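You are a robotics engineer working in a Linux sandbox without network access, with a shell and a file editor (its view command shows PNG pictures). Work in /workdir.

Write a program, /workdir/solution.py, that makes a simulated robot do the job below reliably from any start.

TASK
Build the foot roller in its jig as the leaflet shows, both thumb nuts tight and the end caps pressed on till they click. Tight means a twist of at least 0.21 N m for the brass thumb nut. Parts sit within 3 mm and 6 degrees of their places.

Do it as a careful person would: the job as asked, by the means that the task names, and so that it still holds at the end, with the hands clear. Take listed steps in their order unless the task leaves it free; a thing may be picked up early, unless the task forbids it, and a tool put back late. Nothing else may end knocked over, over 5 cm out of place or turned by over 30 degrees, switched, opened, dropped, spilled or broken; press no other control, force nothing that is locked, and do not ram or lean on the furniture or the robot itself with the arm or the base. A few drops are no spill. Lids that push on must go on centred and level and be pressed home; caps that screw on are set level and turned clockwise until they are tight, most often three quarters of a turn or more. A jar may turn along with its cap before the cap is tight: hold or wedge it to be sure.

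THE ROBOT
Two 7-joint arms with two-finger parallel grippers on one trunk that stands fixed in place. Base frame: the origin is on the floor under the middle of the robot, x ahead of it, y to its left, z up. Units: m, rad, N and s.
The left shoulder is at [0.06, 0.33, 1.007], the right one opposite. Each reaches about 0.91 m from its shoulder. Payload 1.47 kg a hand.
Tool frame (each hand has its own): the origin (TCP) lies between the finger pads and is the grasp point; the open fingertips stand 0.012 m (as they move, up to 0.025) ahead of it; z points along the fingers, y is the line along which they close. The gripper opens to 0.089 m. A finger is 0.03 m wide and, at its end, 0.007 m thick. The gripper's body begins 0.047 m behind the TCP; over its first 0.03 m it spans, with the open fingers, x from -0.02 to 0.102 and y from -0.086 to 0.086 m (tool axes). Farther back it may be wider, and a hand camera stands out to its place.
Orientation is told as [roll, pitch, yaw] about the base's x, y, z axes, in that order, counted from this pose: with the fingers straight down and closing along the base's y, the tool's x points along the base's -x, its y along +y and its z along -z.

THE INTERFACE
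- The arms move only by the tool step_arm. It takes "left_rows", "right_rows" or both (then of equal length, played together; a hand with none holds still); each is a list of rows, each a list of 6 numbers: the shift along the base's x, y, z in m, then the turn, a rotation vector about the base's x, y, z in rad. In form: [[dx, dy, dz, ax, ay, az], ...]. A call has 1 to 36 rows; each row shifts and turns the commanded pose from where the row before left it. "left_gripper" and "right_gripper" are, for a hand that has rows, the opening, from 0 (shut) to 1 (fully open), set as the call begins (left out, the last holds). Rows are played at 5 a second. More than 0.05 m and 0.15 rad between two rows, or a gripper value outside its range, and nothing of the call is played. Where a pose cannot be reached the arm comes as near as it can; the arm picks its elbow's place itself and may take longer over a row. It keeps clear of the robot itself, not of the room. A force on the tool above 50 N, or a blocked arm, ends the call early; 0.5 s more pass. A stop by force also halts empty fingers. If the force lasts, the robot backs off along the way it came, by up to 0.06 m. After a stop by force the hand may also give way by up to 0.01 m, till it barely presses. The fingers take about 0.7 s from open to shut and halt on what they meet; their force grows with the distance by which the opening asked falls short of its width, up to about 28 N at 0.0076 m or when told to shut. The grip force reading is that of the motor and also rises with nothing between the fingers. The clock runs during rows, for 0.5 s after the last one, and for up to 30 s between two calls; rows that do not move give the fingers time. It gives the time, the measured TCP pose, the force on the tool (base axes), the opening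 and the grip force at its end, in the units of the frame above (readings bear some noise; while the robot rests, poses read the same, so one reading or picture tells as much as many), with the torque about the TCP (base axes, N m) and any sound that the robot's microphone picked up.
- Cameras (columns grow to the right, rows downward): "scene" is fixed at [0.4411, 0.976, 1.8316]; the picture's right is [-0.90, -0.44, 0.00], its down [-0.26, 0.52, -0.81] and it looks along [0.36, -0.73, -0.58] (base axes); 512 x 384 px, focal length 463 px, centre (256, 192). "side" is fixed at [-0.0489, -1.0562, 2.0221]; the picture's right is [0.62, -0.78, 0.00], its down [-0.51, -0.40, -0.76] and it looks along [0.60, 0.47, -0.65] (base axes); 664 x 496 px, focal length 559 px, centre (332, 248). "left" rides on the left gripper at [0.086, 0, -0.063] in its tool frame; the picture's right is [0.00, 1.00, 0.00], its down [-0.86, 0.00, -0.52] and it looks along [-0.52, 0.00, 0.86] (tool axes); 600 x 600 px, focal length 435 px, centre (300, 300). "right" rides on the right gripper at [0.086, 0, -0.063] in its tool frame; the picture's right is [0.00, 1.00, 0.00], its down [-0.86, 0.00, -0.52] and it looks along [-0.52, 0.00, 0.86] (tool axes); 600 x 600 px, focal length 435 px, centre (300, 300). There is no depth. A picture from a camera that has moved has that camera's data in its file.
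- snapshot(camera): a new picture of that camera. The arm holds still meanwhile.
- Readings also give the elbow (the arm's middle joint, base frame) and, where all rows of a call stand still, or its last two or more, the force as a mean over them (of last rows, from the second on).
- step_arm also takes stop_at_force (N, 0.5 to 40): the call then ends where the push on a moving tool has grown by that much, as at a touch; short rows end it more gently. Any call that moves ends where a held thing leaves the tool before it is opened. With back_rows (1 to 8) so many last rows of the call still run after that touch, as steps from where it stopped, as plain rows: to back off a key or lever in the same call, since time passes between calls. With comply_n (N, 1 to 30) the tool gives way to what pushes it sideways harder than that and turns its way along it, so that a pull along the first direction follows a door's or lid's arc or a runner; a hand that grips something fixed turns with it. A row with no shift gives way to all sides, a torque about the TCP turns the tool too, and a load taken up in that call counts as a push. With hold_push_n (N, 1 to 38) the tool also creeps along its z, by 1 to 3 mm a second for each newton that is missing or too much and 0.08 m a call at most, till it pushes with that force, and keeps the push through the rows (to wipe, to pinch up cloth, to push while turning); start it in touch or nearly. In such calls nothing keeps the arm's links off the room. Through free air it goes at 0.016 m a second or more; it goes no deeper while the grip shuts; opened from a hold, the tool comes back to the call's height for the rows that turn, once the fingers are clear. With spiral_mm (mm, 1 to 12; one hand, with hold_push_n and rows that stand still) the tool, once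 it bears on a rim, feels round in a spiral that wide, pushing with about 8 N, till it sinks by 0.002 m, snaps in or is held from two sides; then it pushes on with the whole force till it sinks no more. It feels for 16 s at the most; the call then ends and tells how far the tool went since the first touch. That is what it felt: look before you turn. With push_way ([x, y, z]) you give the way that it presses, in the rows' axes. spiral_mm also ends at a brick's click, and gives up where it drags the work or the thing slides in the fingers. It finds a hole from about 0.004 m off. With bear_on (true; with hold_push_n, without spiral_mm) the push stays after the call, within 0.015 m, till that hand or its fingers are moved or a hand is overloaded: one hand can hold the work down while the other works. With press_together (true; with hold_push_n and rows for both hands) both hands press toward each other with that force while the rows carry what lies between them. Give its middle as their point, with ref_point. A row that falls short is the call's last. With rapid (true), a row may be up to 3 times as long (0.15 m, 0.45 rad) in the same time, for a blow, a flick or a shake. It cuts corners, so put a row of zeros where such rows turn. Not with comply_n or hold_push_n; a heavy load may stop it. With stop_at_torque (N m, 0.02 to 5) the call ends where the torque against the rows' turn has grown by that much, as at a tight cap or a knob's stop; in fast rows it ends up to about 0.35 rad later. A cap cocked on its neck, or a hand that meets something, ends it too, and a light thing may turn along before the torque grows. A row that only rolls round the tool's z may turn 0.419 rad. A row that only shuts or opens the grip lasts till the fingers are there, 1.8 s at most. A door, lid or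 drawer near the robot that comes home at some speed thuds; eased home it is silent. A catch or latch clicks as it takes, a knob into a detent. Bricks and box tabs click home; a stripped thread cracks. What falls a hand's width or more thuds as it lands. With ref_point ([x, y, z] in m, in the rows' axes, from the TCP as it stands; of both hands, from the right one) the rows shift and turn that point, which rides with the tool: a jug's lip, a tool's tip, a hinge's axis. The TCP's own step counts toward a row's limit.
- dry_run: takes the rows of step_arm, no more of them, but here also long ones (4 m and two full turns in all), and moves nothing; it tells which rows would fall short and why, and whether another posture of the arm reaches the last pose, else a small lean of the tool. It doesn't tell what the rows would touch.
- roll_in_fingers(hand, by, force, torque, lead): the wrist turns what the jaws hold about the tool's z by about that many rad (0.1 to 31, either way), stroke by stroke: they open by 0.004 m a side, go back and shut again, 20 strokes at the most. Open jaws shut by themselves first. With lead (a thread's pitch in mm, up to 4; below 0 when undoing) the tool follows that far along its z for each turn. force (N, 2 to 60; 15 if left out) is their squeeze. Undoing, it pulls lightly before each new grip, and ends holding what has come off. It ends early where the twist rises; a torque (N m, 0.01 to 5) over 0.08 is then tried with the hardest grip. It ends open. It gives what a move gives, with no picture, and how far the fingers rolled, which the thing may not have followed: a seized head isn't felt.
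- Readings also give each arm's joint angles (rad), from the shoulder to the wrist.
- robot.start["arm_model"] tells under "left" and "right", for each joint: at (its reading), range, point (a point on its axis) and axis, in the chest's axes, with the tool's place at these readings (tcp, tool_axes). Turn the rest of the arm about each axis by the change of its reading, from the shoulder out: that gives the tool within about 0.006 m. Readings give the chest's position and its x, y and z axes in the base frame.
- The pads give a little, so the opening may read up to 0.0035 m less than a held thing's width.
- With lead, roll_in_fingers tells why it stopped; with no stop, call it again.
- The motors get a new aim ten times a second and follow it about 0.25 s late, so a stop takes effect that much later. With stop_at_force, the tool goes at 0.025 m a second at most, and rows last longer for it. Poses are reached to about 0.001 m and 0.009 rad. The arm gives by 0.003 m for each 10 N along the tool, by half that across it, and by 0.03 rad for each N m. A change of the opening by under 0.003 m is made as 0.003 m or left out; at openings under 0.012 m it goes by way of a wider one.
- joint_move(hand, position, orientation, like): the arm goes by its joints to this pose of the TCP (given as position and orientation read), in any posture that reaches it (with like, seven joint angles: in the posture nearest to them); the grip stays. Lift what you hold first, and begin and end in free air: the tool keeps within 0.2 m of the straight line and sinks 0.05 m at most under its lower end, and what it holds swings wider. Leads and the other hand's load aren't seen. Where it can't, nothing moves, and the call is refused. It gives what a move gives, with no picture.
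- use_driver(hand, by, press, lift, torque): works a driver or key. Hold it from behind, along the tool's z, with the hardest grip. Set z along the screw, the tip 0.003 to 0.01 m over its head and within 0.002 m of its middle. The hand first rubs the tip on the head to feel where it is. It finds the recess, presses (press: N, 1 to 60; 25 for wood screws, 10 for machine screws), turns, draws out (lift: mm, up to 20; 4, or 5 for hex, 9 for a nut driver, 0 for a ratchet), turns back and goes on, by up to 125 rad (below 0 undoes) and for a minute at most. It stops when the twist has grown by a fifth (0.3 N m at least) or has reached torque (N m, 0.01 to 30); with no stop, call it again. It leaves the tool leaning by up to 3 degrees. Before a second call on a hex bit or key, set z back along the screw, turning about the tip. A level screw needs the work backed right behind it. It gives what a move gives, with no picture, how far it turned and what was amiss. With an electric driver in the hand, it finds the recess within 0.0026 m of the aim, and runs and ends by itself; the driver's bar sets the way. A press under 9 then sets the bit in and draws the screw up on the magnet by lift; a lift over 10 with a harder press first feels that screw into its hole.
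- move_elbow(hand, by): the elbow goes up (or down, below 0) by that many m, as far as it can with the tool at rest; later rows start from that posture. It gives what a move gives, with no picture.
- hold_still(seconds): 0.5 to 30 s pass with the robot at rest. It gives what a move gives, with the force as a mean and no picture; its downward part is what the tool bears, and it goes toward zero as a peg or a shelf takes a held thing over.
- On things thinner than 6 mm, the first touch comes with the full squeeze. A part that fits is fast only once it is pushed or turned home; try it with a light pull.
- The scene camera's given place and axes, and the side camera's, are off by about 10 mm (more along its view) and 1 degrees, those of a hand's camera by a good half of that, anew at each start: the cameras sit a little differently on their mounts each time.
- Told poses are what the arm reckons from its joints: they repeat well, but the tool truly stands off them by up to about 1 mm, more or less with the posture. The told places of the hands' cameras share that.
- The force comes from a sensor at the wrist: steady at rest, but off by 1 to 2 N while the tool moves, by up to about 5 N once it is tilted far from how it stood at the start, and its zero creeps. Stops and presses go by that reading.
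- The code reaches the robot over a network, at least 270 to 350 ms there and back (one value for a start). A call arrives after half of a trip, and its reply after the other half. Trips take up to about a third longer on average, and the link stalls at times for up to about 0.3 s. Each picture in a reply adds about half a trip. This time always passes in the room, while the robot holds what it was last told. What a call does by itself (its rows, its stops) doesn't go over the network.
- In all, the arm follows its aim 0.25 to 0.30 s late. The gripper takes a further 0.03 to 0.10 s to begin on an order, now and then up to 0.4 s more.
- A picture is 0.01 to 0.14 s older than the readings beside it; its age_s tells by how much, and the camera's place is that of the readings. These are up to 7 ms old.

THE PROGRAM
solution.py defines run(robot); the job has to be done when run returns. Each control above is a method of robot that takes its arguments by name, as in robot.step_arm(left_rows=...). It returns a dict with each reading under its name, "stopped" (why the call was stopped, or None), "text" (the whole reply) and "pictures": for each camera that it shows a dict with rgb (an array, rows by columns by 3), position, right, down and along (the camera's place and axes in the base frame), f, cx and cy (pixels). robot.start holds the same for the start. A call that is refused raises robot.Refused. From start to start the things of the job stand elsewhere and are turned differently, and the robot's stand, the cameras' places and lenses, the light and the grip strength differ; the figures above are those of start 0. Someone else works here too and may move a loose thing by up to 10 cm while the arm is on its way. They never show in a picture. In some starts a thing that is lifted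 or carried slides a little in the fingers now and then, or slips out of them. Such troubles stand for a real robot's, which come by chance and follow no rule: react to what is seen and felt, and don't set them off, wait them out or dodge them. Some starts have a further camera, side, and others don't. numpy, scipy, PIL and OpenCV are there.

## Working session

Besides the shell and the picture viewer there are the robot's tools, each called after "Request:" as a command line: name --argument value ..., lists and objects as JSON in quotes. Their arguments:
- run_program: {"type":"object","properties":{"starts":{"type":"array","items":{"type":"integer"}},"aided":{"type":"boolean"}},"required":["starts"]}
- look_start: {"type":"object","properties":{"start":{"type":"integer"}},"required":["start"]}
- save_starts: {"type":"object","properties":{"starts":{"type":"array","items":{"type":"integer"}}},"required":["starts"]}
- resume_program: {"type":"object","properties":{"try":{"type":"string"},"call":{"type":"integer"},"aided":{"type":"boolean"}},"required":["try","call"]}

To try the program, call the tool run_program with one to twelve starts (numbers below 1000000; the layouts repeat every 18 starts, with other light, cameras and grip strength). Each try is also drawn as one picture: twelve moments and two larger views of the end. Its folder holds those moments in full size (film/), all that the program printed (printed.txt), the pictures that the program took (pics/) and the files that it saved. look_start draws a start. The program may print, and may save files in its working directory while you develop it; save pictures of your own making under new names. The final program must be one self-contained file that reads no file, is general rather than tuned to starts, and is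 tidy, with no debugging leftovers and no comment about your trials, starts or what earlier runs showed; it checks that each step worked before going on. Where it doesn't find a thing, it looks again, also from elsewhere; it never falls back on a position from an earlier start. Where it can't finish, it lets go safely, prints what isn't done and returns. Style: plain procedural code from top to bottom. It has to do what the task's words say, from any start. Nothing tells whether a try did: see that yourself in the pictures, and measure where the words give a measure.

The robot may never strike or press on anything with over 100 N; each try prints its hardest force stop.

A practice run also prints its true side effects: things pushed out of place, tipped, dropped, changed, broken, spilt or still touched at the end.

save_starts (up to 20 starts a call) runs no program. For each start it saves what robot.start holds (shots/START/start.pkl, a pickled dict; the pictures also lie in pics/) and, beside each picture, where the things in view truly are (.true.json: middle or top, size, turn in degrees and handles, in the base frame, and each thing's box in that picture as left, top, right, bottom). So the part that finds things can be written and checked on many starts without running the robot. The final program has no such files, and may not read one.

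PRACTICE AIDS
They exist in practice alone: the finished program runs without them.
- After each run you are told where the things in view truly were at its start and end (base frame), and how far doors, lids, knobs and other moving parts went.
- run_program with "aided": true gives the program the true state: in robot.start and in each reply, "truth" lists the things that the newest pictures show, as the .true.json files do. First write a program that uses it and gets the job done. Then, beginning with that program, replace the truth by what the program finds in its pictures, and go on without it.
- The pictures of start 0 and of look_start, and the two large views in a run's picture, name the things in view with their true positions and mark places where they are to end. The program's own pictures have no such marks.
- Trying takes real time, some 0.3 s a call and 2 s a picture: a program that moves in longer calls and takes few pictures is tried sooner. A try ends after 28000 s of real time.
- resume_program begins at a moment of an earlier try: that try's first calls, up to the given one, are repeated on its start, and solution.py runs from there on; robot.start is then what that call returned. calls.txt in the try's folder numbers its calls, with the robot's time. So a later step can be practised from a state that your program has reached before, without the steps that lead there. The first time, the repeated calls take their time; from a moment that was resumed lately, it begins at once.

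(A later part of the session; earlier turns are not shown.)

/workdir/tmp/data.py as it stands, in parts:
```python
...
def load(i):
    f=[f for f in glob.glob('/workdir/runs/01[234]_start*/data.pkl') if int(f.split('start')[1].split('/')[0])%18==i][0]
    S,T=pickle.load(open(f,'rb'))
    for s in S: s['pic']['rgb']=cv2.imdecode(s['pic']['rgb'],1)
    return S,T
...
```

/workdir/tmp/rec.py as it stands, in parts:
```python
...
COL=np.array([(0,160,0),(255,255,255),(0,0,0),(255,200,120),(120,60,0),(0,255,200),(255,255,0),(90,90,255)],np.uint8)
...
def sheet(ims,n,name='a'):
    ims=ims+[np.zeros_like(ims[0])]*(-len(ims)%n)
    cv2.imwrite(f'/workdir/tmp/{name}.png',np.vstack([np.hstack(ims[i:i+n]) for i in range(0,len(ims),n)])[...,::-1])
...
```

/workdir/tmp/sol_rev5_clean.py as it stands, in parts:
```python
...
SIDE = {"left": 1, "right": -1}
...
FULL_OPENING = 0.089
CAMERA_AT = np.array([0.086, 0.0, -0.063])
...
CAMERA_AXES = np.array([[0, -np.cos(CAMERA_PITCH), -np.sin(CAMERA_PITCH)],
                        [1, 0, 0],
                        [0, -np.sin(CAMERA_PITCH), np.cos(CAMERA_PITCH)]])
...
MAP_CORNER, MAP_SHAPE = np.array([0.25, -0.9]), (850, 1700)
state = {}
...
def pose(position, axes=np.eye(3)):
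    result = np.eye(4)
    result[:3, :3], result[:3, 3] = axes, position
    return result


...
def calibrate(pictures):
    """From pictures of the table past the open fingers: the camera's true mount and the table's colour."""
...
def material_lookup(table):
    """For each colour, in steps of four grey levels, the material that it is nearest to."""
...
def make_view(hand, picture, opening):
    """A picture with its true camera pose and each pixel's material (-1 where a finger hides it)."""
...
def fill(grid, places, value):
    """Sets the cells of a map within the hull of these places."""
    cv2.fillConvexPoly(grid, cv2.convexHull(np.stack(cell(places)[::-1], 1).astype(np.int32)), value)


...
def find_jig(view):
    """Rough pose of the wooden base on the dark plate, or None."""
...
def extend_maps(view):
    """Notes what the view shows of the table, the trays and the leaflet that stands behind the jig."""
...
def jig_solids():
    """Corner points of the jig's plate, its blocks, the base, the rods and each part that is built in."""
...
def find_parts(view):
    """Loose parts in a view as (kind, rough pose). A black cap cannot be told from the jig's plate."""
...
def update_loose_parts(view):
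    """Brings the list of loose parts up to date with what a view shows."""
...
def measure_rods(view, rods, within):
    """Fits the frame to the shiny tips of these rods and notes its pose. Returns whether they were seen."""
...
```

Request:
run_program --starts '[108,109,110,111,112,113,114,115,116,117,118,119]'

```text
start 108: the program ran to its end; ended at 1656 s after 823 calls; force stops 0; side effects: none; picture: runs/021_start108/film.png
truly, at the start (base frame, m): ribbed roller middle [0.648, 0.2, 0.768], turned -81.0 degrees; studded roller middle [0.734, 0.142, 0.768], turned -81.0 degrees; studded roller middle [0.678, -0.541, 0.768], turned -90.0 degrees; ribbed roller middle [0.682, -0.01, 0.768], turned -81.0 degrees; studded roller middle [0.678, -0.399, 0.768], turned -90.0 degrees; jade roller middle [0.628, 0.129, 0.768], turned -135.0 degrees; jade roller middle [0.764, 0.068, 0.768], turned -168.0 degrees; studded roller middle [0.678, -0.612, 0.768], turned -90.0 degrees; ribbed roller middle [0.705, 0.201, 0.768], turned 94.0 degrees; studded roller middle [0.678, -0.47, 0.768], turned -90.0 degrees; studded roller middle [0.671, 0.06, 0.768], turned -81.0 degrees; ribbed roller middle [0.757, 0.002, 0.768], turned -81.0 degrees; side bar middle [0.76, -0.505, 0.757], turned -90.0 degrees; brass thumb nut middle [0.608, -0.399, 0.758], turned 90.0 degrees; black end cap middle [0.587, -0.522, 0.757], turned 134.0 degrees; brass thumb nut middle [0.608, -0.47, 0.758], turned 90.0 degrees
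truly, at the end (base frame, m): ribbed roller middle [0.729, -0.27, 0.863], turned -153.0 degrees; studded roller middle [0.731, -0.177, 0.863], turned -64.0 degrees; studded roller middle [0.729, -0.27, 0.825], turned -76.0 degrees; ribbed roller middle [0.731, -0.132, 0.787], turned -41.0 degrees; studded roller middle [0.73, -0.177, 0.787], turned -59.0 degrees; jade roller middle [0.73, -0.223, 0.825], turned -126.0 degrees; jade roller middle [0.73, -0.178, 0.825], turned -156.0 degrees; studded roller middle [0.73, -0.223, 0.863], turned -2.0 degrees; ribbed roller middle [0.731, -0.131, 0.863], turned 58.0 degrees; studded roller middle [0.73, -0.223, 0.787], turned 28.0 degrees; studded roller middle [0.731, -0.131, 0.825], turned -107.0 degrees; ribbed roller middle [0.73, -0.269, 0.787], turned -67.0 degrees; side bar middle [0.731, -0.201, 0.893], turned -91.0 degrees; brass thumb nut middle [0.731, -0.132, 0.91], turned 122.0 degrees; black end cap middle [0.73, -0.178, 0.909], turned 168.0 degrees; brass thumb nut middle [0.73, -0.27, 0.91], turned 95.0 degrees
The foot roller is built.

start 109: the program ran to its end; ended at 1521 s after 780 calls; force stops 0; side effects: none; picture: runs/021_start109/film.png
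truly, at the start (base frame, m): ribbed roller middle [0.652, 0.211, 0.768], turned -90.0 degrees; studded roller middle [0.728, 0.14, 0.768], turned -90.0 degrees; studded roller middle [0.678, -0.541, 0.768], turned -90.0 degrees; ribbed roller middle [0.652, -0.002, 0.768], turned -90.0 degrees; studded roller middle [0.678, -0.399, 0.768], turned -90.0 degrees; jade roller middle [0.652, 0.14, 0.768], turned -90.0 degrees; jade roller middle [0.796, 0.09, 0.759], turned 103.0 degrees; studded roller middle [0.657, -0.611, 0.768], turned -168.0 degrees; ribbed roller middle [0.751, 0.197, 0.768], turned -177.0 degrees; studded roller middle [0.678, -0.47, 0.768], turned -90.0 degrees; studded roller middle [0.652, 0.069, 0.768], turned -90.0 degrees; ribbed roller middle [0.728, -0.002, 0.768], turned -90.0 degrees; side bar middle [0.76, -0.505, 0.757], turned -90.0 degrees; brass thumb nut middle [0.608, -0.399, 0.758], turned 90.0 degrees; black end cap middle [0.611, -0.523, 0.757], turned -103.0 degrees; brass thumb nut middle [0.608, -0.47, 0.758], turned 90.0 degrees
truly, at the end (base frame, m): ribbed roller middle [0.73, -0.269, 0.863], turned -72.0 degrees; studded roller middle [0.73, -0.177, 0.863], turned -122.0 degrees; studded roller middle [0.73, -0.269, 0.825], turned -117.0 degrees; ribbed roller middle [0.73, -0.269, 0.787], turned 171.0 degrees; studded roller middle [0.73, -0.177, 0.787], turned -48.0 degrees; jade roller middle [0.729, -0.223, 0.825], turned -82.0 degrees; jade roller middle [0.73, -0.177, 0.825], turned 55.0 degrees; studded roller middle [0.729, -0.223, 0.863], turned -80.0 degrees; ribbed roller middle [0.73, -0.131, 0.863], turned 145.0 degrees; studded roller middle [0.73, -0.223, 0.787], turned -49.0 degrees; studded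 roller middle [0.73, -0.131, 0.825], turned -85.0 degrees; ribbed roller middle [0.73, -0.131, 0.787], turned -66.0 degrees; side bar middle [0.73, -0.2, 0.893], turned -91.0 degrees; brass thumb nut middle [0.73, -0.131, 0.91], turned 109.0 degrees; black end cap middle [0.73, -0.177, 0.909], turned -65.0 degrees; brass thumb nut middle [0.73, -0.269, 0.91], turned 97.0 degrees
The foot roller is built.

start 110: the program ran to its end; ended at 1486 s after 732 calls; force stops 0; side effects: none; picture: runs/021_start110/film.png
truly, at the start (base frame, m): ribbed roller middle [0.505, 0.305, 0.768], turned -91.0 degrees; studded roller middle [0.565, 0.243, 0.768], turned -125.0 degrees; studded roller middle [0.528, -0.441, 0.768], turned -90.0 degrees; ribbed roller middle [0.5, 0.092, 0.768], turned -91.0 degrees; studded roller middle [0.528, -0.299, 0.768], turned -90.0 degrees; jade roller middle [0.503, 0.234, 0.768], turned -91.0 degrees; jade roller middle [0.595, 0.15, 0.768], turned 58.0 degrees; studded roller middle [0.523, -0.502, 0.768], turned -156.0 degrees; ribbed roller middle [0.581, 0.304, 0.768], turned -91.0 degrees; studded roller middle [0.528, -0.37, 0.768], turned -90.0 degrees; studded roller middle [0.502, 0.163, 0.768], turned -91.0 degrees; ribbed roller middle [0.576, 0.091, 0.768], turned -91.0 degrees; side bar middle [0.61, -0.405, 0.757], turned -90.0 degrees; brass thumb nut middle [0.458, -0.299, 0.758], turned 90.0 degrees; black end cap middle [0.458, -0.441, 0.757], turned 90.0 degrees; brass thumb nut middle [0.458, -0.37, 0.758], turned 90.0 degrees
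truly, at the end (base frame, m): ribbed roller middle [0.58, -0.169, 0.863], turned -82.0 degrees; studded roller middle [0.579, -0.078, 0.863], turned -173.0 degrees; studded roller middle [0.579, -0.169, 0.825], turned 43.0 degrees; ribbed roller middle [0.58, -0.17, 0.787], turned -97.0 degrees; studded roller middle [0.58, -0.077, 0.787], turned -80.0 degrees; jade roller middle [0.579, -0.124, 0.825], turned -166.0 degrees; jade roller middle [0.58, -0.077, 0.825], turned 14.0 degrees; studded roller middle [0.579, -0.124, 0.863], turned -79.0 degrees; ribbed roller middle [0.58, -0.032, 0.863], turned 156.0 degrees; studded roller middle [0.579, -0.123, 0.787], turned -58.0 degrees; studded roller middle [0.58, -0.031, 0.825], turned -101.0 degrees; ribbed roller middle [0.58, -0.032, 0.787], turned -99.0 degrees; side bar middle [0.58, -0.1, 0.893], turned -90.0 degrees; brass thumb nut middle [0.58, -0.032, 0.91], turned 106.0 degrees; black end cap middle [0.58, -0.078, 0.909], turned 131.0 degrees; brass thumb nut middle [0.58, -0.17, 0.91], turned 94.0 degrees
The foot roller is built.

start 111: the program ran to its end; ended at 1480 s after 761 calls; force stops 0; side effects: none; picture: runs/021_start111/film.png
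truly, at the start (base frame, m): ribbed roller middle [0.592, 0.27, 0.768], turned -88.0 degrees; studded roller middle [0.673, 0.119, 0.768], turned 32.0 degrees; studded roller middle [0.628, -0.491, 0.768], turned -90.0 degrees; ribbed roller middle [0.6, 0.057, 0.768], turned -88.0 degrees; studded roller middle [0.628, -0.349, 0.768], turned -90.0 degrees; jade roller middle [0.531, 0.194, 0.759], turned -108.0 degrees; jade roller middle [0.745, 0.132, 0.759], turned 151.0 degrees; studded roller middle [0.628, -0.562, 0.768], turned -90.0 degrees; ribbed roller middle [0.665, 0.203, 0.768], turned 42.0 degrees; studded roller middle [0.628, -0.42, 0.768], turned -90.0 degrees; studded roller middle [0.597, 0.128, 0.768], turned -88.0 degrees; ribbed roller middle [0.691, 0.048, 0.768], turned 136.0 degrees; side bar middle [0.702, -0.564, 0.757], turned -82.0 degrees; brass thumb nut middle [0.558, -0.349, 0.758], turned 90.0 degrees; black end cap middle [0.558, -0.491, 0.757], turned 90.0 degrees; brass thumb nut middle [0.558, -0.42, 0.758], turned 90.0 degrees
truly, at the end (base frame, m): ribbed roller middle [0.681, -0.219, 0.863], turned -78.0 degrees; studded roller middle [0.68, -0.081, 0.825], turned 48.0 degrees; studded roller middle [0.681, -0.219, 0.825], turned -64.0 degrees; ribbed roller middle [0.681, -0.218, 0.787], turned -75.0 degrees; studded roller middle [0.68, -0.127, 0.787], turned -67.0 degrees; jade roller middle [0.68, -0.173, 0.825], turned 98.0 degrees; jade roller middle [0.681, -0.127, 0.825], turned 118.0 degrees; studded roller middle [0.68, -0.173, 0.863], turned -8.0 degrees; ribbed roller middle [0.681, -0.081, 0.863], turned 5.0 degrees; studded roller middle [0.68, -0.173, 0.787], turned -66.0 degrees; studded roller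 middle [0.681, -0.127, 0.863], turned -76.0 degrees; ribbed roller middle [0.68, -0.08, 0.787], turned 136.0 degrees; side bar middle [0.68, -0.151, 0.893], turned -90.0 degrees; brass thumb nut middle [0.68, -0.081, 0.91], turned 88.0 degrees; brass thumb nut middle [0.68, -0.219, 0.91], turned 107.0 degrees; side bar board middle [0.64, -0.455, 0.744], turned -90.0 degrees
The foot roller is built.

start 112: the program ran to its end; ended at 1483 s after 739 calls; force stops 0; side effects: none; picture: runs/021_start112/film.png
truly, at the start (base frame, m): ribbed roller middle [0.496, 0.213, 0.768], turned -90.0 degrees; studded roller middle [0.598, 0.156, 0.768], turned -170.0 degrees; studded roller middle [0.528, -0.541, 0.768], turned -90.0 degrees; ribbed roller middle [0.496, 0.0, 0.768], turned -90.0 degrees; studded roller middle [0.528, -0.399, 0.768], turned -90.0 degrees; jade roller middle [0.516, 0.142, 0.768], turned -180.0 degrees; jade roller middle [0.572, 0.071, 0.768], turned -90.0 degrees; studded roller middle [0.528, -0.612, 0.768], turned -90.0 degrees; ribbed roller middle [0.572, 0.213, 0.768], turned -90.0 degrees; studded roller middle [0.528, -0.47, 0.768], turned -90.0 degrees; studded roller middle [0.496, 0.071, 0.768], turned -90.0 degrees; ribbed roller middle [0.572, 0.0, 0.768], turned -90.0 degrees; side bar middle [0.61, -0.505, 0.757], turned -90.0 degrees; brass thumb nut middle [0.458, -0.399, 0.758], turned 90.0 degrees; black end cap middle [0.458, -0.541, 0.757], turned 90.0 degrees; brass thumb nut middle [0.458, -0.47, 0.758], turned 90.0 degrees
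truly, at the end (base frame, m): ribbed roller middle [0.58, -0.27, 0.863], turned -114.0 degrees; studded roller middle [0.581, -0.178, 0.863], turned 157.0 degrees; studded roller middle [0.58, -0.27, 0.825], turned -117.0 degrees; ribbed roller middle [0.58, -0.269, 0.787], turned -88.0 degrees; studded roller middle [0.58, -0.178, 0.787], turned -51.0 degrees; jade roller middle [0.58, -0.224, 0.825], turned 154.0 degrees; jade roller middle [0.58, -0.177, 0.825], turned -123.0 degrees; studded roller middle [0.58, -0.223, 0.863], turned -4.0 degrees; ribbed roller middle [0.581, -0.132, 0.863], turned -110.0 degrees; studded roller middle [0.579, -0.224, 0.787], turned -13.0 degrees; studded roller middle [0.581, -0.132, 0.825], turned -130.0 degrees; ribbed roller middle [0.581, -0.131, 0.787], turned -123.0 degrees; side bar middle [0.58, -0.2, 0.893], turned -91.0 degrees; brass thumb nut middle [0.58, -0.132, 0.91], turned 108.0 degrees; brass thumb nut middle [0.58, -0.27, 0.91], turned 83.0 degrees; side bar board middle [0.54, -0.505, 0.744], turned -90.0 degrees
The foot roller is built.

start 113: the program ran to its end; ended at 1572 s after 771 calls; force stops 0; side effects: none; picture: runs/021_start113/film.png
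truly, at the start (base frame, m): ribbed roller middle [0.662, 0.411, 0.768], turned -93.0 degrees; studded roller middle [0.786, 0.285, 0.763], turned 98.0 degrees; studded roller middle [0.678, -0.351, 0.768], turned -21.0 degrees; ribbed roller middle [0.649, 0.198, 0.768], turned -93.0 degrees; studded roller middle [0.678, -0.199, 0.768], turned -90.0 degrees; jade roller middle [0.658, 0.34, 0.768], turned -93.0 degrees; jade roller middle [0.729, 0.264, 0.768], turned -93.0 degrees; studded roller middle [0.66, -0.444, 0.768], turned 174.0 degrees; ribbed roller middle [0.749, 0.35, 0.768], turned 132.0 degrees; studded roller middle [0.678, -0.27, 0.768], turned -90.0 degrees; studded roller middle [0.653, 0.269, 0.768], turned -93.0 degrees; ribbed roller middle [0.725, 0.193, 0.768], turned -93.0 degrees; side bar middle [0.76, -0.305, 0.757], turned -90.0 degrees; brass thumb nut middle [0.608, -0.199, 0.758], turned 90.0 degrees; black end cap middle [0.608, -0.341, 0.757], turned 90.0 degrees; brass thumb nut middle [0.608, -0.27, 0.758], turned 90.0 degrees
truly, at the end (base frame, m): ribbed roller middle [0.731, -0.069, 0.863], turned -120.0 degrees; studded roller middle [0.731, 0.023, 0.863], turned 49.0 degrees; studded roller middle [0.731, -0.07, 0.825], turned 38.0 degrees; ribbed roller middle [0.731, -0.069, 0.787], turned -136.0 degrees; studded roller middle [0.73, 0.023, 0.787], turned -52.0 degrees; jade roller middle [0.73, -0.023, 0.825], turned -105.0 degrees; jade roller middle [0.731, 0.023, 0.825], turned -176.0 degrees; studded roller middle [0.73, -0.023, 0.863], turned -114.0 degrees; ribbed roller middle [0.73, 0.069, 0.863], turned 73.0 degrees; studded roller middle [0.73, -0.023, 0.787], turned -50.0 degrees; studded roller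 middle [0.73, 0.069, 0.825], turned -130.0 degrees; ribbed roller middle [0.73, 0.069, 0.787], turned -116.0 degrees; side bar middle [0.731, 0.001, 0.893], turned -90.0 degrees; brass thumb nut middle [0.731, 0.069, 0.91], turned 116.0 degrees; black end cap middle [0.731, 0.023, 0.909], turned 117.0 degrees; brass thumb nut middle [0.731, -0.069, 0.91], turned 99.0 degrees
The foot roller is built.

start 114: the program ran to its end; ended at 1597 s after 806 calls; force stops 0; side effects: none; picture: runs/021_start114/film.png
truly, at the start (base frame, m): ribbed roller middle [0.589, 0.353, 0.768], turned -102.0 degrees; studded roller middle [0.674, 0.339, 0.768], turned -89.0 degrees; studded roller middle [0.628, -0.341, 0.768], turned -90.0 degrees; ribbed roller middle [0.6, 0.196, 0.768], turned -89.0 degrees; studded roller middle [0.628, -0.199, 0.768], turned -90.0 degrees; jade roller middle [0.676, 0.398, 0.768], turned 20.0 degrees; jade roller middle [0.675, 0.268, 0.768], turned -89.0 degrees; studded roller middle [0.681, -0.434, 0.768], turned -93.0 degrees; ribbed roller middle [0.732, 0.302, 0.759], turned 87.0 degrees; studded roller middle [0.628, -0.27, 0.768], turned -90.0 degrees; studded roller middle [0.599, 0.267, 0.768], turned -89.0 degrees; ribbed roller middle [0.702, 0.199, 0.768], turned -3.0 degrees; side bar middle [0.72, -0.279, 0.757], turned -78.0 degrees; brass thumb nut middle [0.558, -0.199, 0.758], turned 90.0 degrees; black end cap middle [0.558, -0.341, 0.757], turned 90.0 degrees; brass thumb nut middle [0.558, -0.27, 0.758], turned 90.0 degrees
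truly, at the end (base frame, m): studded roller middle [0.68, 0.022, 0.863], turned -140.0 degrees; studded roller middle [0.681, -0.069, 0.825], turned -32.0 degrees; ribbed roller middle [0.681, -0.069, 0.787], turned -130.0 degrees; studded roller middle [0.681, 0.022, 0.787], turned -84.0 degrees; jade roller middle [0.681, -0.023, 0.825], turned -103.0 degrees; jade roller middle [0.681, 0.022, 0.825], turned -163.0 degrees; studded roller middle [0.682, -0.024, 0.863], turned -8.0 degrees; ribbed roller middle [0.681, 0.069, 0.863], turned 13.0 degrees; studded roller middle [0.681, -0.024, 0.787], turned -62.0 degrees; studded roller middle [0.681, 0.069, 0.825], turned -138.0 degrees; ribbed roller middle [0.681, 0.069, 0.787], turned -62.0 degrees; side bar middle [0.682, 0.0, 0.893], turned -90.0 degrees; brass thumb nut middle [0.681, 0.068, 0.91], turned 106.0 degrees; black end cap middle [0.681, 0.022, 0.909], turned 119.0 degrees; brass thumb nut middle [0.681, -0.07, 0.91], turned 80.0 degrees; black end cap middle [0.681, -0.024, 0.909], turned 130.0 degrees
The foot roller is built.

start 115: the program ran to its end; ended at 1430 s after 712 calls; force stops 0; side effects: none; picture: runs/021_start115/film.png
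truly, at the start (base frame, m): ribbed roller middle [0.553, 0.303, 0.768], turned -92.0 degrees; studded roller middle [0.627, 0.23, 0.768], turned -92.0 degrees; studded roller middle [0.578, -0.441, 0.768], turned -90.0 degrees; ribbed roller middle [0.546, 0.09, 0.768], turned -92.0 degrees; studded roller middle [0.578, -0.299, 0.768], turned -90.0 degrees; jade roller middle [0.551, 0.232, 0.768], turned -92.0 degrees; jade roller middle [0.728, 0.168, 0.759], turned -107.0 degrees; studded roller middle [0.562, -0.503, 0.768], turned 13.0 degrees; ribbed roller middle [0.629, 0.301, 0.768], turned -92.0 degrees; studded roller middle [0.578, -0.37, 0.768], turned -90.0 degrees; studded roller middle [0.548, 0.161, 0.768], turned -92.0 degrees; ribbed roller middle [0.622, 0.088, 0.768], turned -92.0 degrees; side bar middle [0.66, -0.405, 0.757], turned -90.0 degrees; brass thumb nut middle [0.508, -0.299, 0.758], turned 90.0 degrees; black end cap middle [0.508, -0.441, 0.757], turned 90.0 degrees; brass thumb nut middle [0.508, -0.37, 0.758], turned 90.0 degrees
truly, at the end (base frame, m): ribbed roller middle [0.631, -0.169, 0.863], turned -143.0 degrees; studded roller middle [0.631, -0.078, 0.863], turned -145.0 degrees; studded roller middle [0.631, -0.168, 0.825], turned -80.0 degrees; ribbed roller middle [0.631, -0.169, 0.787], turned -103.0 degrees; studded roller middle [0.631, -0.077, 0.787], turned -67.0 degrees; jade roller middle [0.63, -0.123, 0.825], turned -114.0 degrees; jade roller middle [0.63, -0.078, 0.825], turned -167.0 degrees; studded roller middle [0.63, -0.123, 0.863], turned 90.0 degrees; ribbed roller middle [0.631, -0.031, 0.863], turned -131.0 degrees; studded roller middle [0.63, -0.123, 0.787], turned -42.0 degrees; studded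 roller middle [0.631, -0.031, 0.825], turned -102.0 degrees; ribbed roller middle [0.63, -0.031, 0.787], turned -98.0 degrees; side bar middle [0.63, -0.1, 0.893], turned -90.0 degrees; brass thumb nut middle [0.63, -0.031, 0.91], turned 98.0 degrees; brass thumb nut middle [0.631, -0.169, 0.91], turned 99.0 degrees; side bar board middle [0.59, -0.405, 0.744], turned -90.0 degrees
The foot roller is built.

start 116: the program ran to its end; ended at 1464 s after 752 calls; force stops 0; side effects: none; picture: runs/021_start116/film.png
truly, at the start (base frame, m): ribbed roller middle [0.652, 0.307, 0.768], turned -92.0 degrees; studded roller middle [0.806, 0.206, 0.759], turned 79.0 degrees; studded roller middle [0.678, -0.441, 0.768], turned -90.0 degrees; ribbed roller middle [0.645, 0.094, 0.768], turned -92.0 degrees; studded roller middle [0.678, -0.299, 0.768], turned -90.0 degrees; jade roller middle [0.65, 0.236, 0.768], turned -92.0 degrees; jade roller middle [0.723, 0.163, 0.768], turned -92.0 degrees; studded roller middle [0.672, -0.585, 0.759], turned -7.0 degrees; ribbed roller middle [0.728, 0.305, 0.768], turned -92.0 degrees; studded roller middle [0.678, -0.37, 0.768], turned -90.0 degrees; studded roller middle [0.647, 0.165, 0.768], turned -92.0 degrees; ribbed roller middle [0.743, 0.085, 0.768], turned -128.0 degrees; side bar middle [0.76, -0.405, 0.757], turned -90.0 degrees; brass thumb nut middle [0.608, -0.299, 0.758], turned 90.0 degrees; black end cap middle [0.608, -0.441, 0.757], turned 90.0 degrees; brass thumb nut middle [0.608, -0.37, 0.758], turned 90.0 degrees
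truly, at the end (base frame, m): ribbed roller middle [0.731, -0.169, 0.863], turned -130.0 degrees; studded roller middle [0.731, -0.077, 0.863], turned 64.0 degrees; studded roller middle [0.731, -0.169, 0.825], turned -13.0 degrees; ribbed roller middle [0.731, -0.169, 0.787], turned -94.0 degrees; studded roller middle [0.731, -0.078, 0.787], turned -65.0 degrees; jade roller middle [0.73, -0.123, 0.825], turned -81.0 degrees; jade roller middle [0.731, -0.077, 0.825], turned -125.0 degrees; studded roller middle [0.73, -0.123, 0.863], turned 0.0 degrees; ribbed roller middle [0.731, -0.03, 0.863], turned -145.0 degrees; studded roller middle [0.731, -0.123, 0.787], turned -57.0 degrees; studded roller middle [0.731, -0.03, 0.825], turned -100.0 degrees; ribbed roller middle [0.731, -0.031, 0.787], turned -89.0 degrees; side bar middle [0.731, -0.099, 0.893], turned -91.0 degrees; brass thumb nut middle [0.731, -0.031, 0.91], turned 86.0 degrees; black end cap middle [0.731, -0.077, 0.909], turned 116.0 degrees; brass thumb nut middle [0.73, -0.169, 0.91], turned 106.0 degrees
The foot roller is built.

start 117: the program ran to its end; ended at 1937 s after 1030 calls; force stops 0; side effects: none; picture: runs/021_start117/film.png
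truly, at the start (base frame, m): ribbed roller middle [0.575, 0.202, 0.768], turned -123.0 degrees; studded roller middle [0.682, 0.209, 0.768], turned 22.0 degrees; studded roller middle [0.628, -0.541, 0.768], turned -90.0 degrees; ribbed roller middle [0.602, -0.002, 0.768], turned -90.0 degrees; studded roller middle [0.628, -0.399, 0.768], turned -90.0 degrees; jade roller middle [0.602, 0.14, 0.768], turned -90.0 degrees; jade roller middle [0.678, 0.069, 0.768], turned -90.0 degrees; studded roller middle [0.612, -0.629, 0.768], turned 175.0 degrees; ribbed roller middle [0.743, 0.081, 0.759], turned -93.0 degrees; studded roller middle [0.628, -0.47, 0.768], turned -90.0 degrees; studded roller middle [0.602, 0.069, 0.768], turned -90.0 degrees; ribbed roller middle [0.706, -0.013, 0.768], turned 54.0 degrees; side bar middle [0.71, -0.505, 0.757], turned -90.0 degrees; brass thumb nut middle [0.558, -0.399, 0.758], turned 90.0 degrees; black end cap middle [0.558, -0.541, 0.757], turned 90.0 degrees; brass thumb nut middle [0.558, -0.47, 0.758], turned 90.0 degrees
truly, at the end (base frame, m): ribbed roller middle [0.575, 0.202, 0.768], turned -123.0 degrees; studded roller middle [0.681, -0.176, 0.863], turned -27.0 degrees; studded roller middle [0.681, -0.268, 0.825], turned -123.0 degrees; ribbed roller middle [0.681, -0.268, 0.787], turned -163.0 degrees; studded roller middle [0.681, -0.177, 0.787], turned 28.0 degrees; jade roller middle [0.682, -0.222, 0.825], turned -118.0 degrees; jade roller middle [0.68, -0.176, 0.825], turned -54.0 degrees; studded roller middle [0.669, -0.488, 0.768], turned -160.0 degrees; ribbed roller middle [0.681, -0.13, 0.863], turned -139.0 degrees; studded roller middle [0.68, -0.222, 0.787], turned 32.0 degrees;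 studded roller middle [0.68, -0.13, 0.825], turned -88.0 degrees; ribbed roller middle [0.681, -0.131, 0.787], turned 85.0 degrees; side bar middle [0.719, -0.505, 0.757], turned -92.0 degrees; brass thumb nut middle [0.558, -0.399, 0.758], turned 90.0 degrees; black end cap middle [0.558, -0.541, 0.757], turned 90.0 degrees; brass thumb nut middle [0.558, -0.47, 0.758], turned 90.0 degrees
Stopped because the studded roller cannot be put on. Not done: third layer of rollers, side bar, left thumb nut, right thumb nut, left end cap, right end cap.

start 118: the program ran to its end; ended at 719 s after 357 calls; force stops 0; side effects: none; picture: runs/021_start118/film.png
truly, at the start (base frame, m): ribbed roller middle [0.615, 0.411, 0.768], turned -96.0 degrees; studded roller middle [0.684, 0.333, 0.768], turned -96.0 degrees; studded roller middle [0.625, -0.329, 0.768], turned 60.0 degrees; ribbed roller middle [0.595, 0.199, 0.768], turned -96.0 degrees; studded roller middle [0.628, -0.199, 0.768], turned -90.0 degrees; jade roller middle [0.618, 0.352, 0.768], turned 97.0 degrees; jade roller middle [0.748, 0.254, 0.759], turned -74.0 degrees; studded roller middle [0.614, -0.401, 0.768], turned 176.0 degrees; ribbed roller middle [0.703, 0.414, 0.768], turned 26.0 degrees; studded roller middle [0.628, -0.27, 0.768], turned -90.0 degrees; studded roller middle [0.602, 0.27, 0.768], turned -96.0 degrees; ribbed roller middle [0.671, 0.192, 0.768], turned -96.0 degrees; side bar middle [0.71, -0.305, 0.757], turned -90.0 degrees; brass thumb nut middle [0.558, -0.199, 0.758], turned 90.0 degrees; black end cap middle [0.558, -0.341, 0.757], turned 90.0 degrees; brass thumb nut middle [0.558, -0.27, 0.758], turned 90.0 degrees
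truly, at the end (base frame, m): ribbed roller middle [0.615, 0.411, 0.768], turned -96.0 degrees; studded roller middle [0.68, 0.069, 0.825], turned 171.0 degrees; studded roller middle [0.625, -0.329, 0.768], turned 60.0 degrees; ribbed roller middle [0.68, -0.069, 0.787], turned -116.0 degrees; studded roller middle [0.679, 0.023, 0.787], turned -88.0 degrees; jade roller middle [0.68, -0.023, 0.825], turned 94.0 degrees; jade roller middle [0.68, 0.023, 0.825], turned -72.0 degrees; studded roller middle [0.614, -0.401, 0.768], turned 176.0 degrees; ribbed roller middle [0.703, 0.414, 0.768], turned 26.0 degrees; studded roller middle [0.628, -0.27, 0.768], turned -90.0 degrees; studded roller middle [0.679, -0.023, 0.787], turned -170.0 degrees; ribbed roller middle [0.679, 0.069, 0.787], turned -89.0 degrees; side bar middle [0.71, -0.305, 0.757], turned -90.0 degrees; brass thumb nut middle [0.558, -0.199, 0.758], turned 90.0 degrees; black end cap middle [0.558, -0.341, 0.757], turned 90.0 degrees; brass thumb nut middle [0.558, -0.27, 0.758], turned 90.0 degrees
Stopped because the studded roller cannot be put on. Not done: second layer of rollers, third layer of rollers, side bar, left thumb nut, right thumb nut, left end cap, right end cap.

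start 119: the program ran to its end; ended at 1492 s after 740 calls; force stops 0; side effects: none; picture: runs/021_start119/film.png
truly, at the start (base frame, m): ribbed roller middle [0.602, 0.211, 0.768], turned -90.0 degrees; studded roller middle [0.678, 0.14, 0.768], turned -90.0 degrees; studded roller middle [0.642, -0.554, 0.768], turned 176.0 degrees; ribbed roller middle [0.602, -0.002, 0.768], turned -90.0 degrees; studded roller middle [0.628, -0.399, 0.768], turned -90.0 degrees; jade roller middle [0.602, 0.14, 0.768], turned -90.0 degrees; jade roller middle [0.678, 0.069, 0.768], turned -90.0 degrees; studded roller middle [0.628, -0.612, 0.768], turned -90.0 degrees; ribbed roller middle [0.734, 0.219, 0.763], turned 100.0 degrees; studded roller middle [0.628, -0.47, 0.768], turned -90.0 degrees; studded roller middle [0.602, 0.069, 0.768], turned -90.0 degrees; ribbed roller middle [0.697, -0.009, 0.768], turned -123.0 degrees; side bar middle [0.71, -0.505, 0.757], turned -90.0 degrees; brass thumb nut middle [0.558, -0.399, 0.758], turned 90.0 degrees; black end cap middle [0.558, -0.541, 0.757], turned 90.0 degrees; brass thumb nut middle [0.558, -0.47, 0.758], turned 90.0 degrees
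truly, at the end (base frame, m): ribbed roller middle [0.681, -0.131, 0.863], turned -97.0 degrees; studded roller middle [0.68, -0.177, 0.863], turned -71.0 degrees; studded roller middle [0.681, -0.269, 0.825], turned 77.0 degrees; ribbed roller middle [0.68, -0.269, 0.787], turned -153.0 degrees; studded roller middle [0.68, -0.176, 0.787], turned -48.0 degrees; jade roller middle [0.681, -0.223, 0.825], turned -82.0 degrees; jade roller middle [0.681, -0.177, 0.825], turned -41.0 degrees; studded roller middle [0.681, -0.223, 0.863], turned 0.0 degrees; ribbed roller middle [0.681, -0.269, 0.863], turned 30.0 degrees; studded roller middle [0.681, -0.223, 0.787], turned -8.0 degrees; studded roller middle [0.681, -0.131, 0.825], turned -102.0 degrees; ribbed roller middle [0.68, -0.131, 0.787], turned -89.0 degrees; side bar middle [0.68, -0.2, 0.893], turned -91.0 degrees; brass thumb nut middle [0.681, -0.131, 0.91], turned 114.0 degrees; black end cap middle [0.68, -0.177, 0.909], turned 130.0 degrees; brass thumb nut middle [0.68, -0.269, 0.91], turned 99.0 degrees
The foot roller is built.
```

```bash
cd /workdir; ls runs/021_start118 runs/021_start118/pics | head -14; ls runs/021_start118/pics | wc -l; cat runs/021_start118/pics/$(ls runs/021_start118/pics | grep json | tail -1) | head -c 700; echo; awk '{printf "%s:%s ", $1, substr($4,1,2)}' runs/021_start118/calls.txt | tail -c 1300; echo;  awk '{printf "%s", substr($4,2,1)}' runs/021_start117/calls.txt | tr 'tnor' '.SJd'
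```

```text
runs/021_start118:
calls.txt
film
film.png
pics
printed.txt
solution.py

runs/021_start118/pics:
000_left.json
000_left.png
000_right.json
000_right.png
000_scene.json
232
{"position": [0.5903, -0.3642, 1.0931], "right": [-0.1947, -0.9809, -0.0007], "down": [-0.9809, 0.1947, -0.002], "along": [0.0021, 0.0002, -1.0], "f": 435.0, "cx": 300.0, "cy": 300.0, "age_s": 0.048}
2:sn 173:st 174:jo 175:jo 176:sn 177:jo 178:sn 179:jo 180:sn 181:jo 182:jo 183:sn 184:jo 185:sn 186:st 187:jo 188:st 189:sn 190:st 191:st 192:st 193:sn 194:dr 195:st 196:sn 197:st 198:st 199:st 200:st 201:st 202:jo 203:sn 204:jo 205:sn 206:jo 207:sn 208:st 209:jo 210:st 211:sn 212:st 213:st 214:st 215:dr 216:st 217:st 218:st 219:jo 220:jo 221:sn 222:jo 223:sn 224:jo 225:sn 226:st 227:jo 228:jo 229:sn 230:jo 231:sn 232:jo 233:sn 234:jo 235:sn 236:jo 237:sn 238:st 239:jo 240:st 241:sn 242:st 243:st 244:st 245:dr 246:st 247:st 248:st 249:jo 250:jo 251:sn 252:jo 253:sn 254:jo 255:sn 256:st 257:jo 258:jo 259:sn 260:jo 261:sn 262:jo 263:sn 264:jo 265:sn 266:jo 267:sn 268:st 269:jo 270:st 271:sn 272:st 273:st 274:st 275:st 276:jo 277:st 278:sn 279:st 280:st 281:st 282:st 283:st 284:jo 285:sn 286:jo 287:sn 288:jo 289:sn 290:st 291:jo 292:st 293:sn 294:st 295:st 296:st 297:sn 298:dr 299:st 300:sn 301:st 302:st 303:st 304:st 305:st 306:jo 307:sn 308:jo 309:jo 310:sn 311:jo 312:sn 313:jo 314:sn 315:jo 316:sn 317:jo 318:sn 319:jo 320:sn 321:jo 322:sn 323:jo 324:sn 325:jo 326:sn 327:jo 328:sn 329:jo 330:sn 331:jo 332:sn 333:jo 334:sn 335:jo 336:sn 337:jo 338:sn 339:jo 340:sn 341:jo 342:sn 343:jo 344:sn 345:jo 346:sn 347:jo 348:sn 349:jo 350:sn 351:jo 352:sn 353:jo 354:sn 355:jo 356:sn 357:jo 
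.JJSJSJS.JJSJSJSJJSJSJS.J.S...Sd.S.......JSJSJS.J.S.JSJS.J.S...Sd.S.......JSJSJS.J.S...Sd.S.......JSJSJS.J.S...Sd.S.......JSJSJS.J.S...Sd.S.......JSJSJS.J.S...Sd.S.....JSJSJS.J.S...Sd.S.....JSJSJS.J.S...Sd.Sd....JSJS.J.S...Sd.S.......JSJJSJS.J.S...Sd.S.....JSJSJS.J.S...Sd.S.......JSJJSJS.J.S...Sd.S...............d.S...........................d....JSJS.J.S...Sd.S...............d.S...........................d....JSJS.J.S...Sd.S...............d.S...........................d....JSJS.J.S...Sd.S...............d.S...........................d....JSJS.J.S...Sd.S...............d.S...........................d....JSJS.J.S...Sd.S...............d.S...........................d....JSJS.J.S...Sd.S...............d.S...........................d....JSJS.J.S...Sd.S...............d.S...........................d....JSJS.J.S...Sd.S...............d.S...........................d....JSJS.J.S...Sd...JSJSJSJSJS.J.S....J.S................J.S............................J....JSJS.J.S....d..S................d..S............................J....J
```

View /workdir/runs/021_start118/film.png

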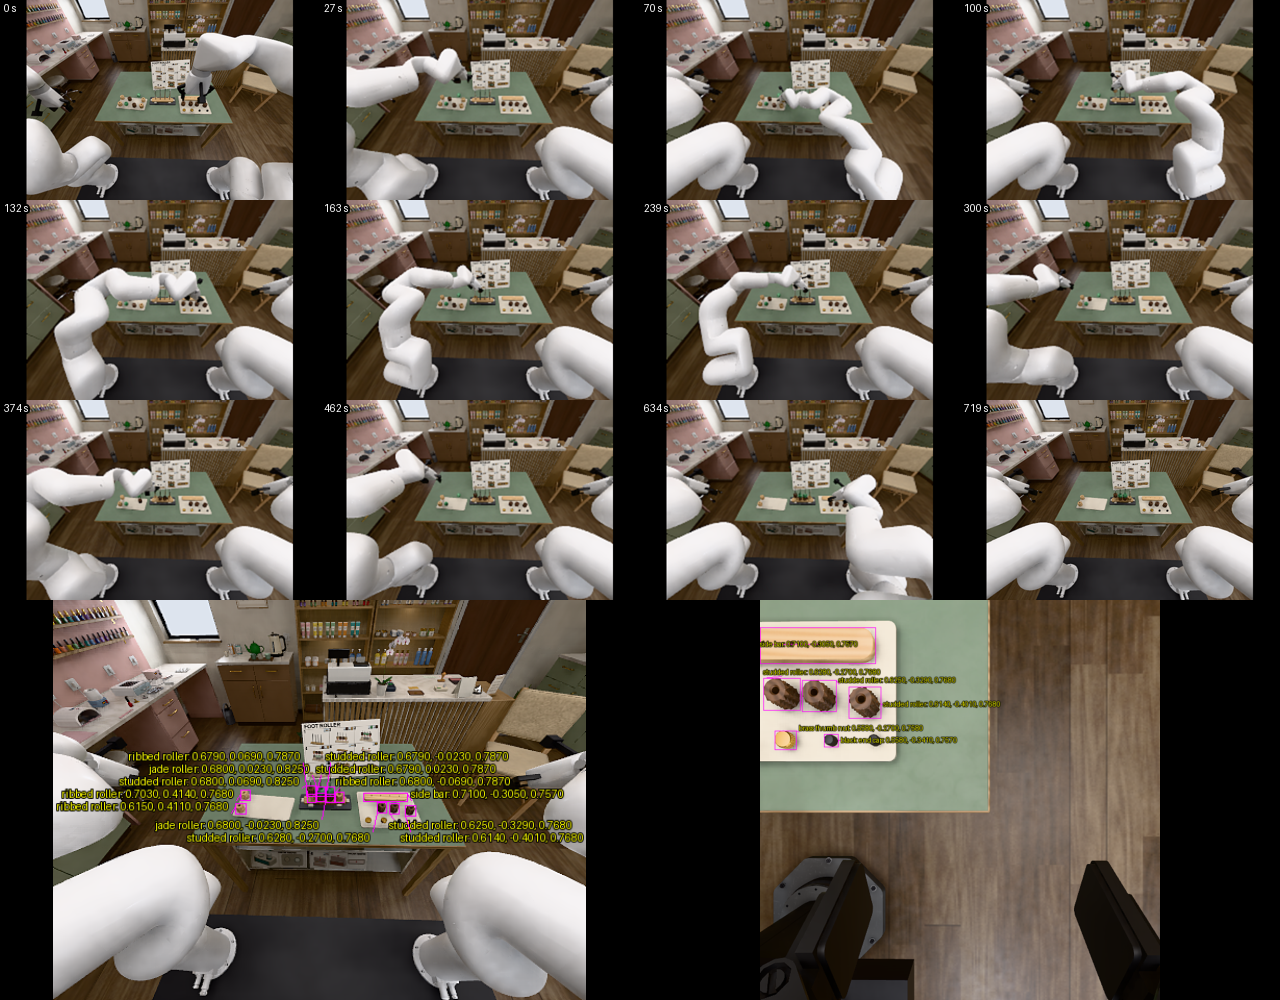

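```bash
cd /workdir/tmp && ls ../runs/021_start118/pics | grep png | tr '\n' ' ' | cut -c1-330; cat > clean.py <<'EOF'
# loads the pictures of a run of the clean build and repeats its first survey
from rec import *
import json,os
def load_clean(run):
    P={}
    for f in sorted(glob.glob(f'/workdir/runs/{run}/pics/*.json')):
        n,h=os.path.basename(f)[:-5].split('_')[:2]
        if h in SIDE and int(n): 
            p={k:np.array(v) if isinstance(v,list) else v for k,v in json.load(open(f)).items()}; p['file']=f[:-4]+'png'; P[len(P)]=(h,p)
    state.update(reading={'chest position':[0,0,1.0067]},loose=[],built=[],**{n:np.zeros(MAP_SHAPE,np.uint8) for n in('table','tray','leaflet')})
    for h,ks in (('right',(0,1,2)),('left',(3,4,5))):
        m,t,q=calibrate([pic(P,k) for k in ks]); state[h]=dict(mount=m,lookup=material_lookup(t),failed=[],table=t); print(h,(m[:3,3]-CAMERA_AT)*1000,t,round(q,2))
    V=[view(P,k) for k in range(6)]
    state['jig']=[j for v in V if (j:=find_jig(v)) is not None][-1]; print(measure_rods(view(P,6),range(4),.022),state['jig'][:3,3])
    fill(state['tray'],jig_solids()[0],1)
    for v in V: extend_maps(v)
    for v in V: update_loose_parts(v)
    return P
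def pic(P,k): return dict(P[k][1],rgb=cv2.imread(P[k][1]['file'])[...,::-1].copy())
def view(P,k,w=FULL_OPENING): return make_view(P[k][0],pic(P,k),w)
def tool_of(P,k):
    p=P[k][1]; return pose(p['position'],np.c_[p['right'],p['down'],p['along']])@np.linalg.inv(pose(CAMERA_AT,CAMERA_AXES))
def both(P,k,w=FULL_OPENING,size=400): return np.vstack([cv2.resize(i,(size,size),interpolation=cv2.INTER_AREA) for i in (pic(P,k)['rgb'],COL[view(P,k,w)['material']])])
EOF
cat > t30.py <<'EOF'
from clean import *
P=load_clean('021_start118'); print([(k,F[:2,3]) for k,F in state['loose']]); n=len(P); print(n)
for k in range(n-8,n): print(k,P[k][0],tool_of(P,k)[:3,3],[(a,F[:2,3]) for a,F in find_parts(view(P,k,.048))])
sheet([both(P,k,.048) for k in (0,n-5,n-4)],3)
EOF
python t30.py | sed 's/array//g' | cut -c1-700
```

```text
000_left.png 000_right.png 000_scene.png 000_side.png 005_right.png 008_right.png 010_right.png 015_left.png 018_left.png 020_left.png 024_right.png 028_left.png 031_left.png 038_right.png 043_right.png 047_right.png 066_right.png 070_right.png 072_right.png 074_right.png 078_left.png 081_left.png 086_left.png 091_left.png 094_l
right [  7.924  -4.055 -11.702] [128. 142. 119.] 0.92
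left [-1.074 -0.872 -1.027] [143. 160. 137.] 0.8
True [ 0.678 -0.    -0.003]
[('ribbed', ([0.594, 0.2  ])), ('ribbed', ([0.67 , 0.192])), ('studded', ([ 0.628, -0.199])), ('nut', ([ 0.558, -0.27 ])), ('nut', ([ 0.558, -0.199])), ('studded', ([0.601, 0.27 ])), ('studded', ([0.682, 0.333])), ('jade', ([0.616, 0.352])), ('jade', ([0.744, 0.251])), ('ribbed', ([0.614, 0.412])), ('ribbed', ([0.703, 0.414])), ('bar', ([ 0.708, -0.303])), ('studded', ([ 0.614, -0.395])), ('studded', ([ 0.625, -0.325])), ('cap', ([ 0.559, -0.405])), ('cap', ([ 0.56 , -0.336]))]
112
104 right [ 0.601 -0.285  0.995] [('bar', ([ 0.708, -0.305])), ('studded', ([ 0.615, -0.399])), ('studded', ([ 0.625, -0.329])), ('studded', ([ 0.628, -0.27 ])), ('nut', ([ 0.559, -0.27 ])), ('cap', ([ 0.561, -0.408]))]
105 right [ 0.518 -0.467  0.995] [('studded', ([ 0.613, -0.402])), ('studded', ([ 0.623, -0.332])), ('nut', ([ 0.558, -0.274])), ('cap', ([ 0.558, -0.414])), ('cap', ([ 0.558, -0.345]))]
106 right [ 0.528 -0.18   0.994] [('studded', ([ 0.623, -0.325])), ('studded', ([ 0.627, -0.268])), ('nut', ([ 0.558, -0.268])), ('nut', ([ 0.558, -0.199])), ('cap', ([ 0.558, -0.336]))]
107 right [ 0.55  -0.378  0.995] [('bar', ([ 0.708, -0.305])), ('studded', ([ 0.614, -0.4  ])), ('studded', ([ 0.625, -0.329])), ('studded', ([ 0.627, -0.271])), ('nut', ([ 0.559, -0.271])), ('nut', ([ 0.559, -0.201])), ('cap', ([ 0.559, -0.41 ])), ('cap', ([ 0.559, -0.341]))]
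108 right [ 0.478 -0.226  0.994] [('studded', ([ 0.623, -0.326])), ('studded', ([ 0.626, -0.268])), ('nut', ([ 0.558, -0.269])), ('nut', ([ 0.558, -0.199])), ('cap', ([ 0.557, -0.405])), ('cap', ([ 0.557, -0.336]))]
109 right [ 0.557 -0.407  0.995] [('bar', ([ 0.708, -0.305])), ('studded', ([ 0.615, -0.401])), ('studded', ([ 0.626, -0.329])), ('studded', ([ 0.627, -0.272])), ('nut', ([ 0.559, -0.272])), ('nut', ([ 0.559, -0.203])), ('cap', ([ 0.559, -0.411])), ('cap', ([ 0.559, -0.342]))]
110 right [ 0.589 -0.161  0.995] [('bar', ([ 0.709, -0.303])), ('studded', ([ 0.625, -0.325])), ('studded', ([ 0.628, -0.267])), ('nut', ([ 0.559, -0.198])), ('cap', ([ 0.56 , -0.335]))]
111 right [ 0.55  -0.356  0.995] [('bar', ([ 0.707, -0.305])), ('studded', ([ 0.614, -0.4  ])), ('studded', ([ 0.625, -0.329])), ('studded', ([ 0.627, -0.271])), ('nut', ([ 0.56 , -0.202])), ('cap', ([ 0.559, -0.41 ])), ('cap', ([ 0.559, -0.341]))]
```

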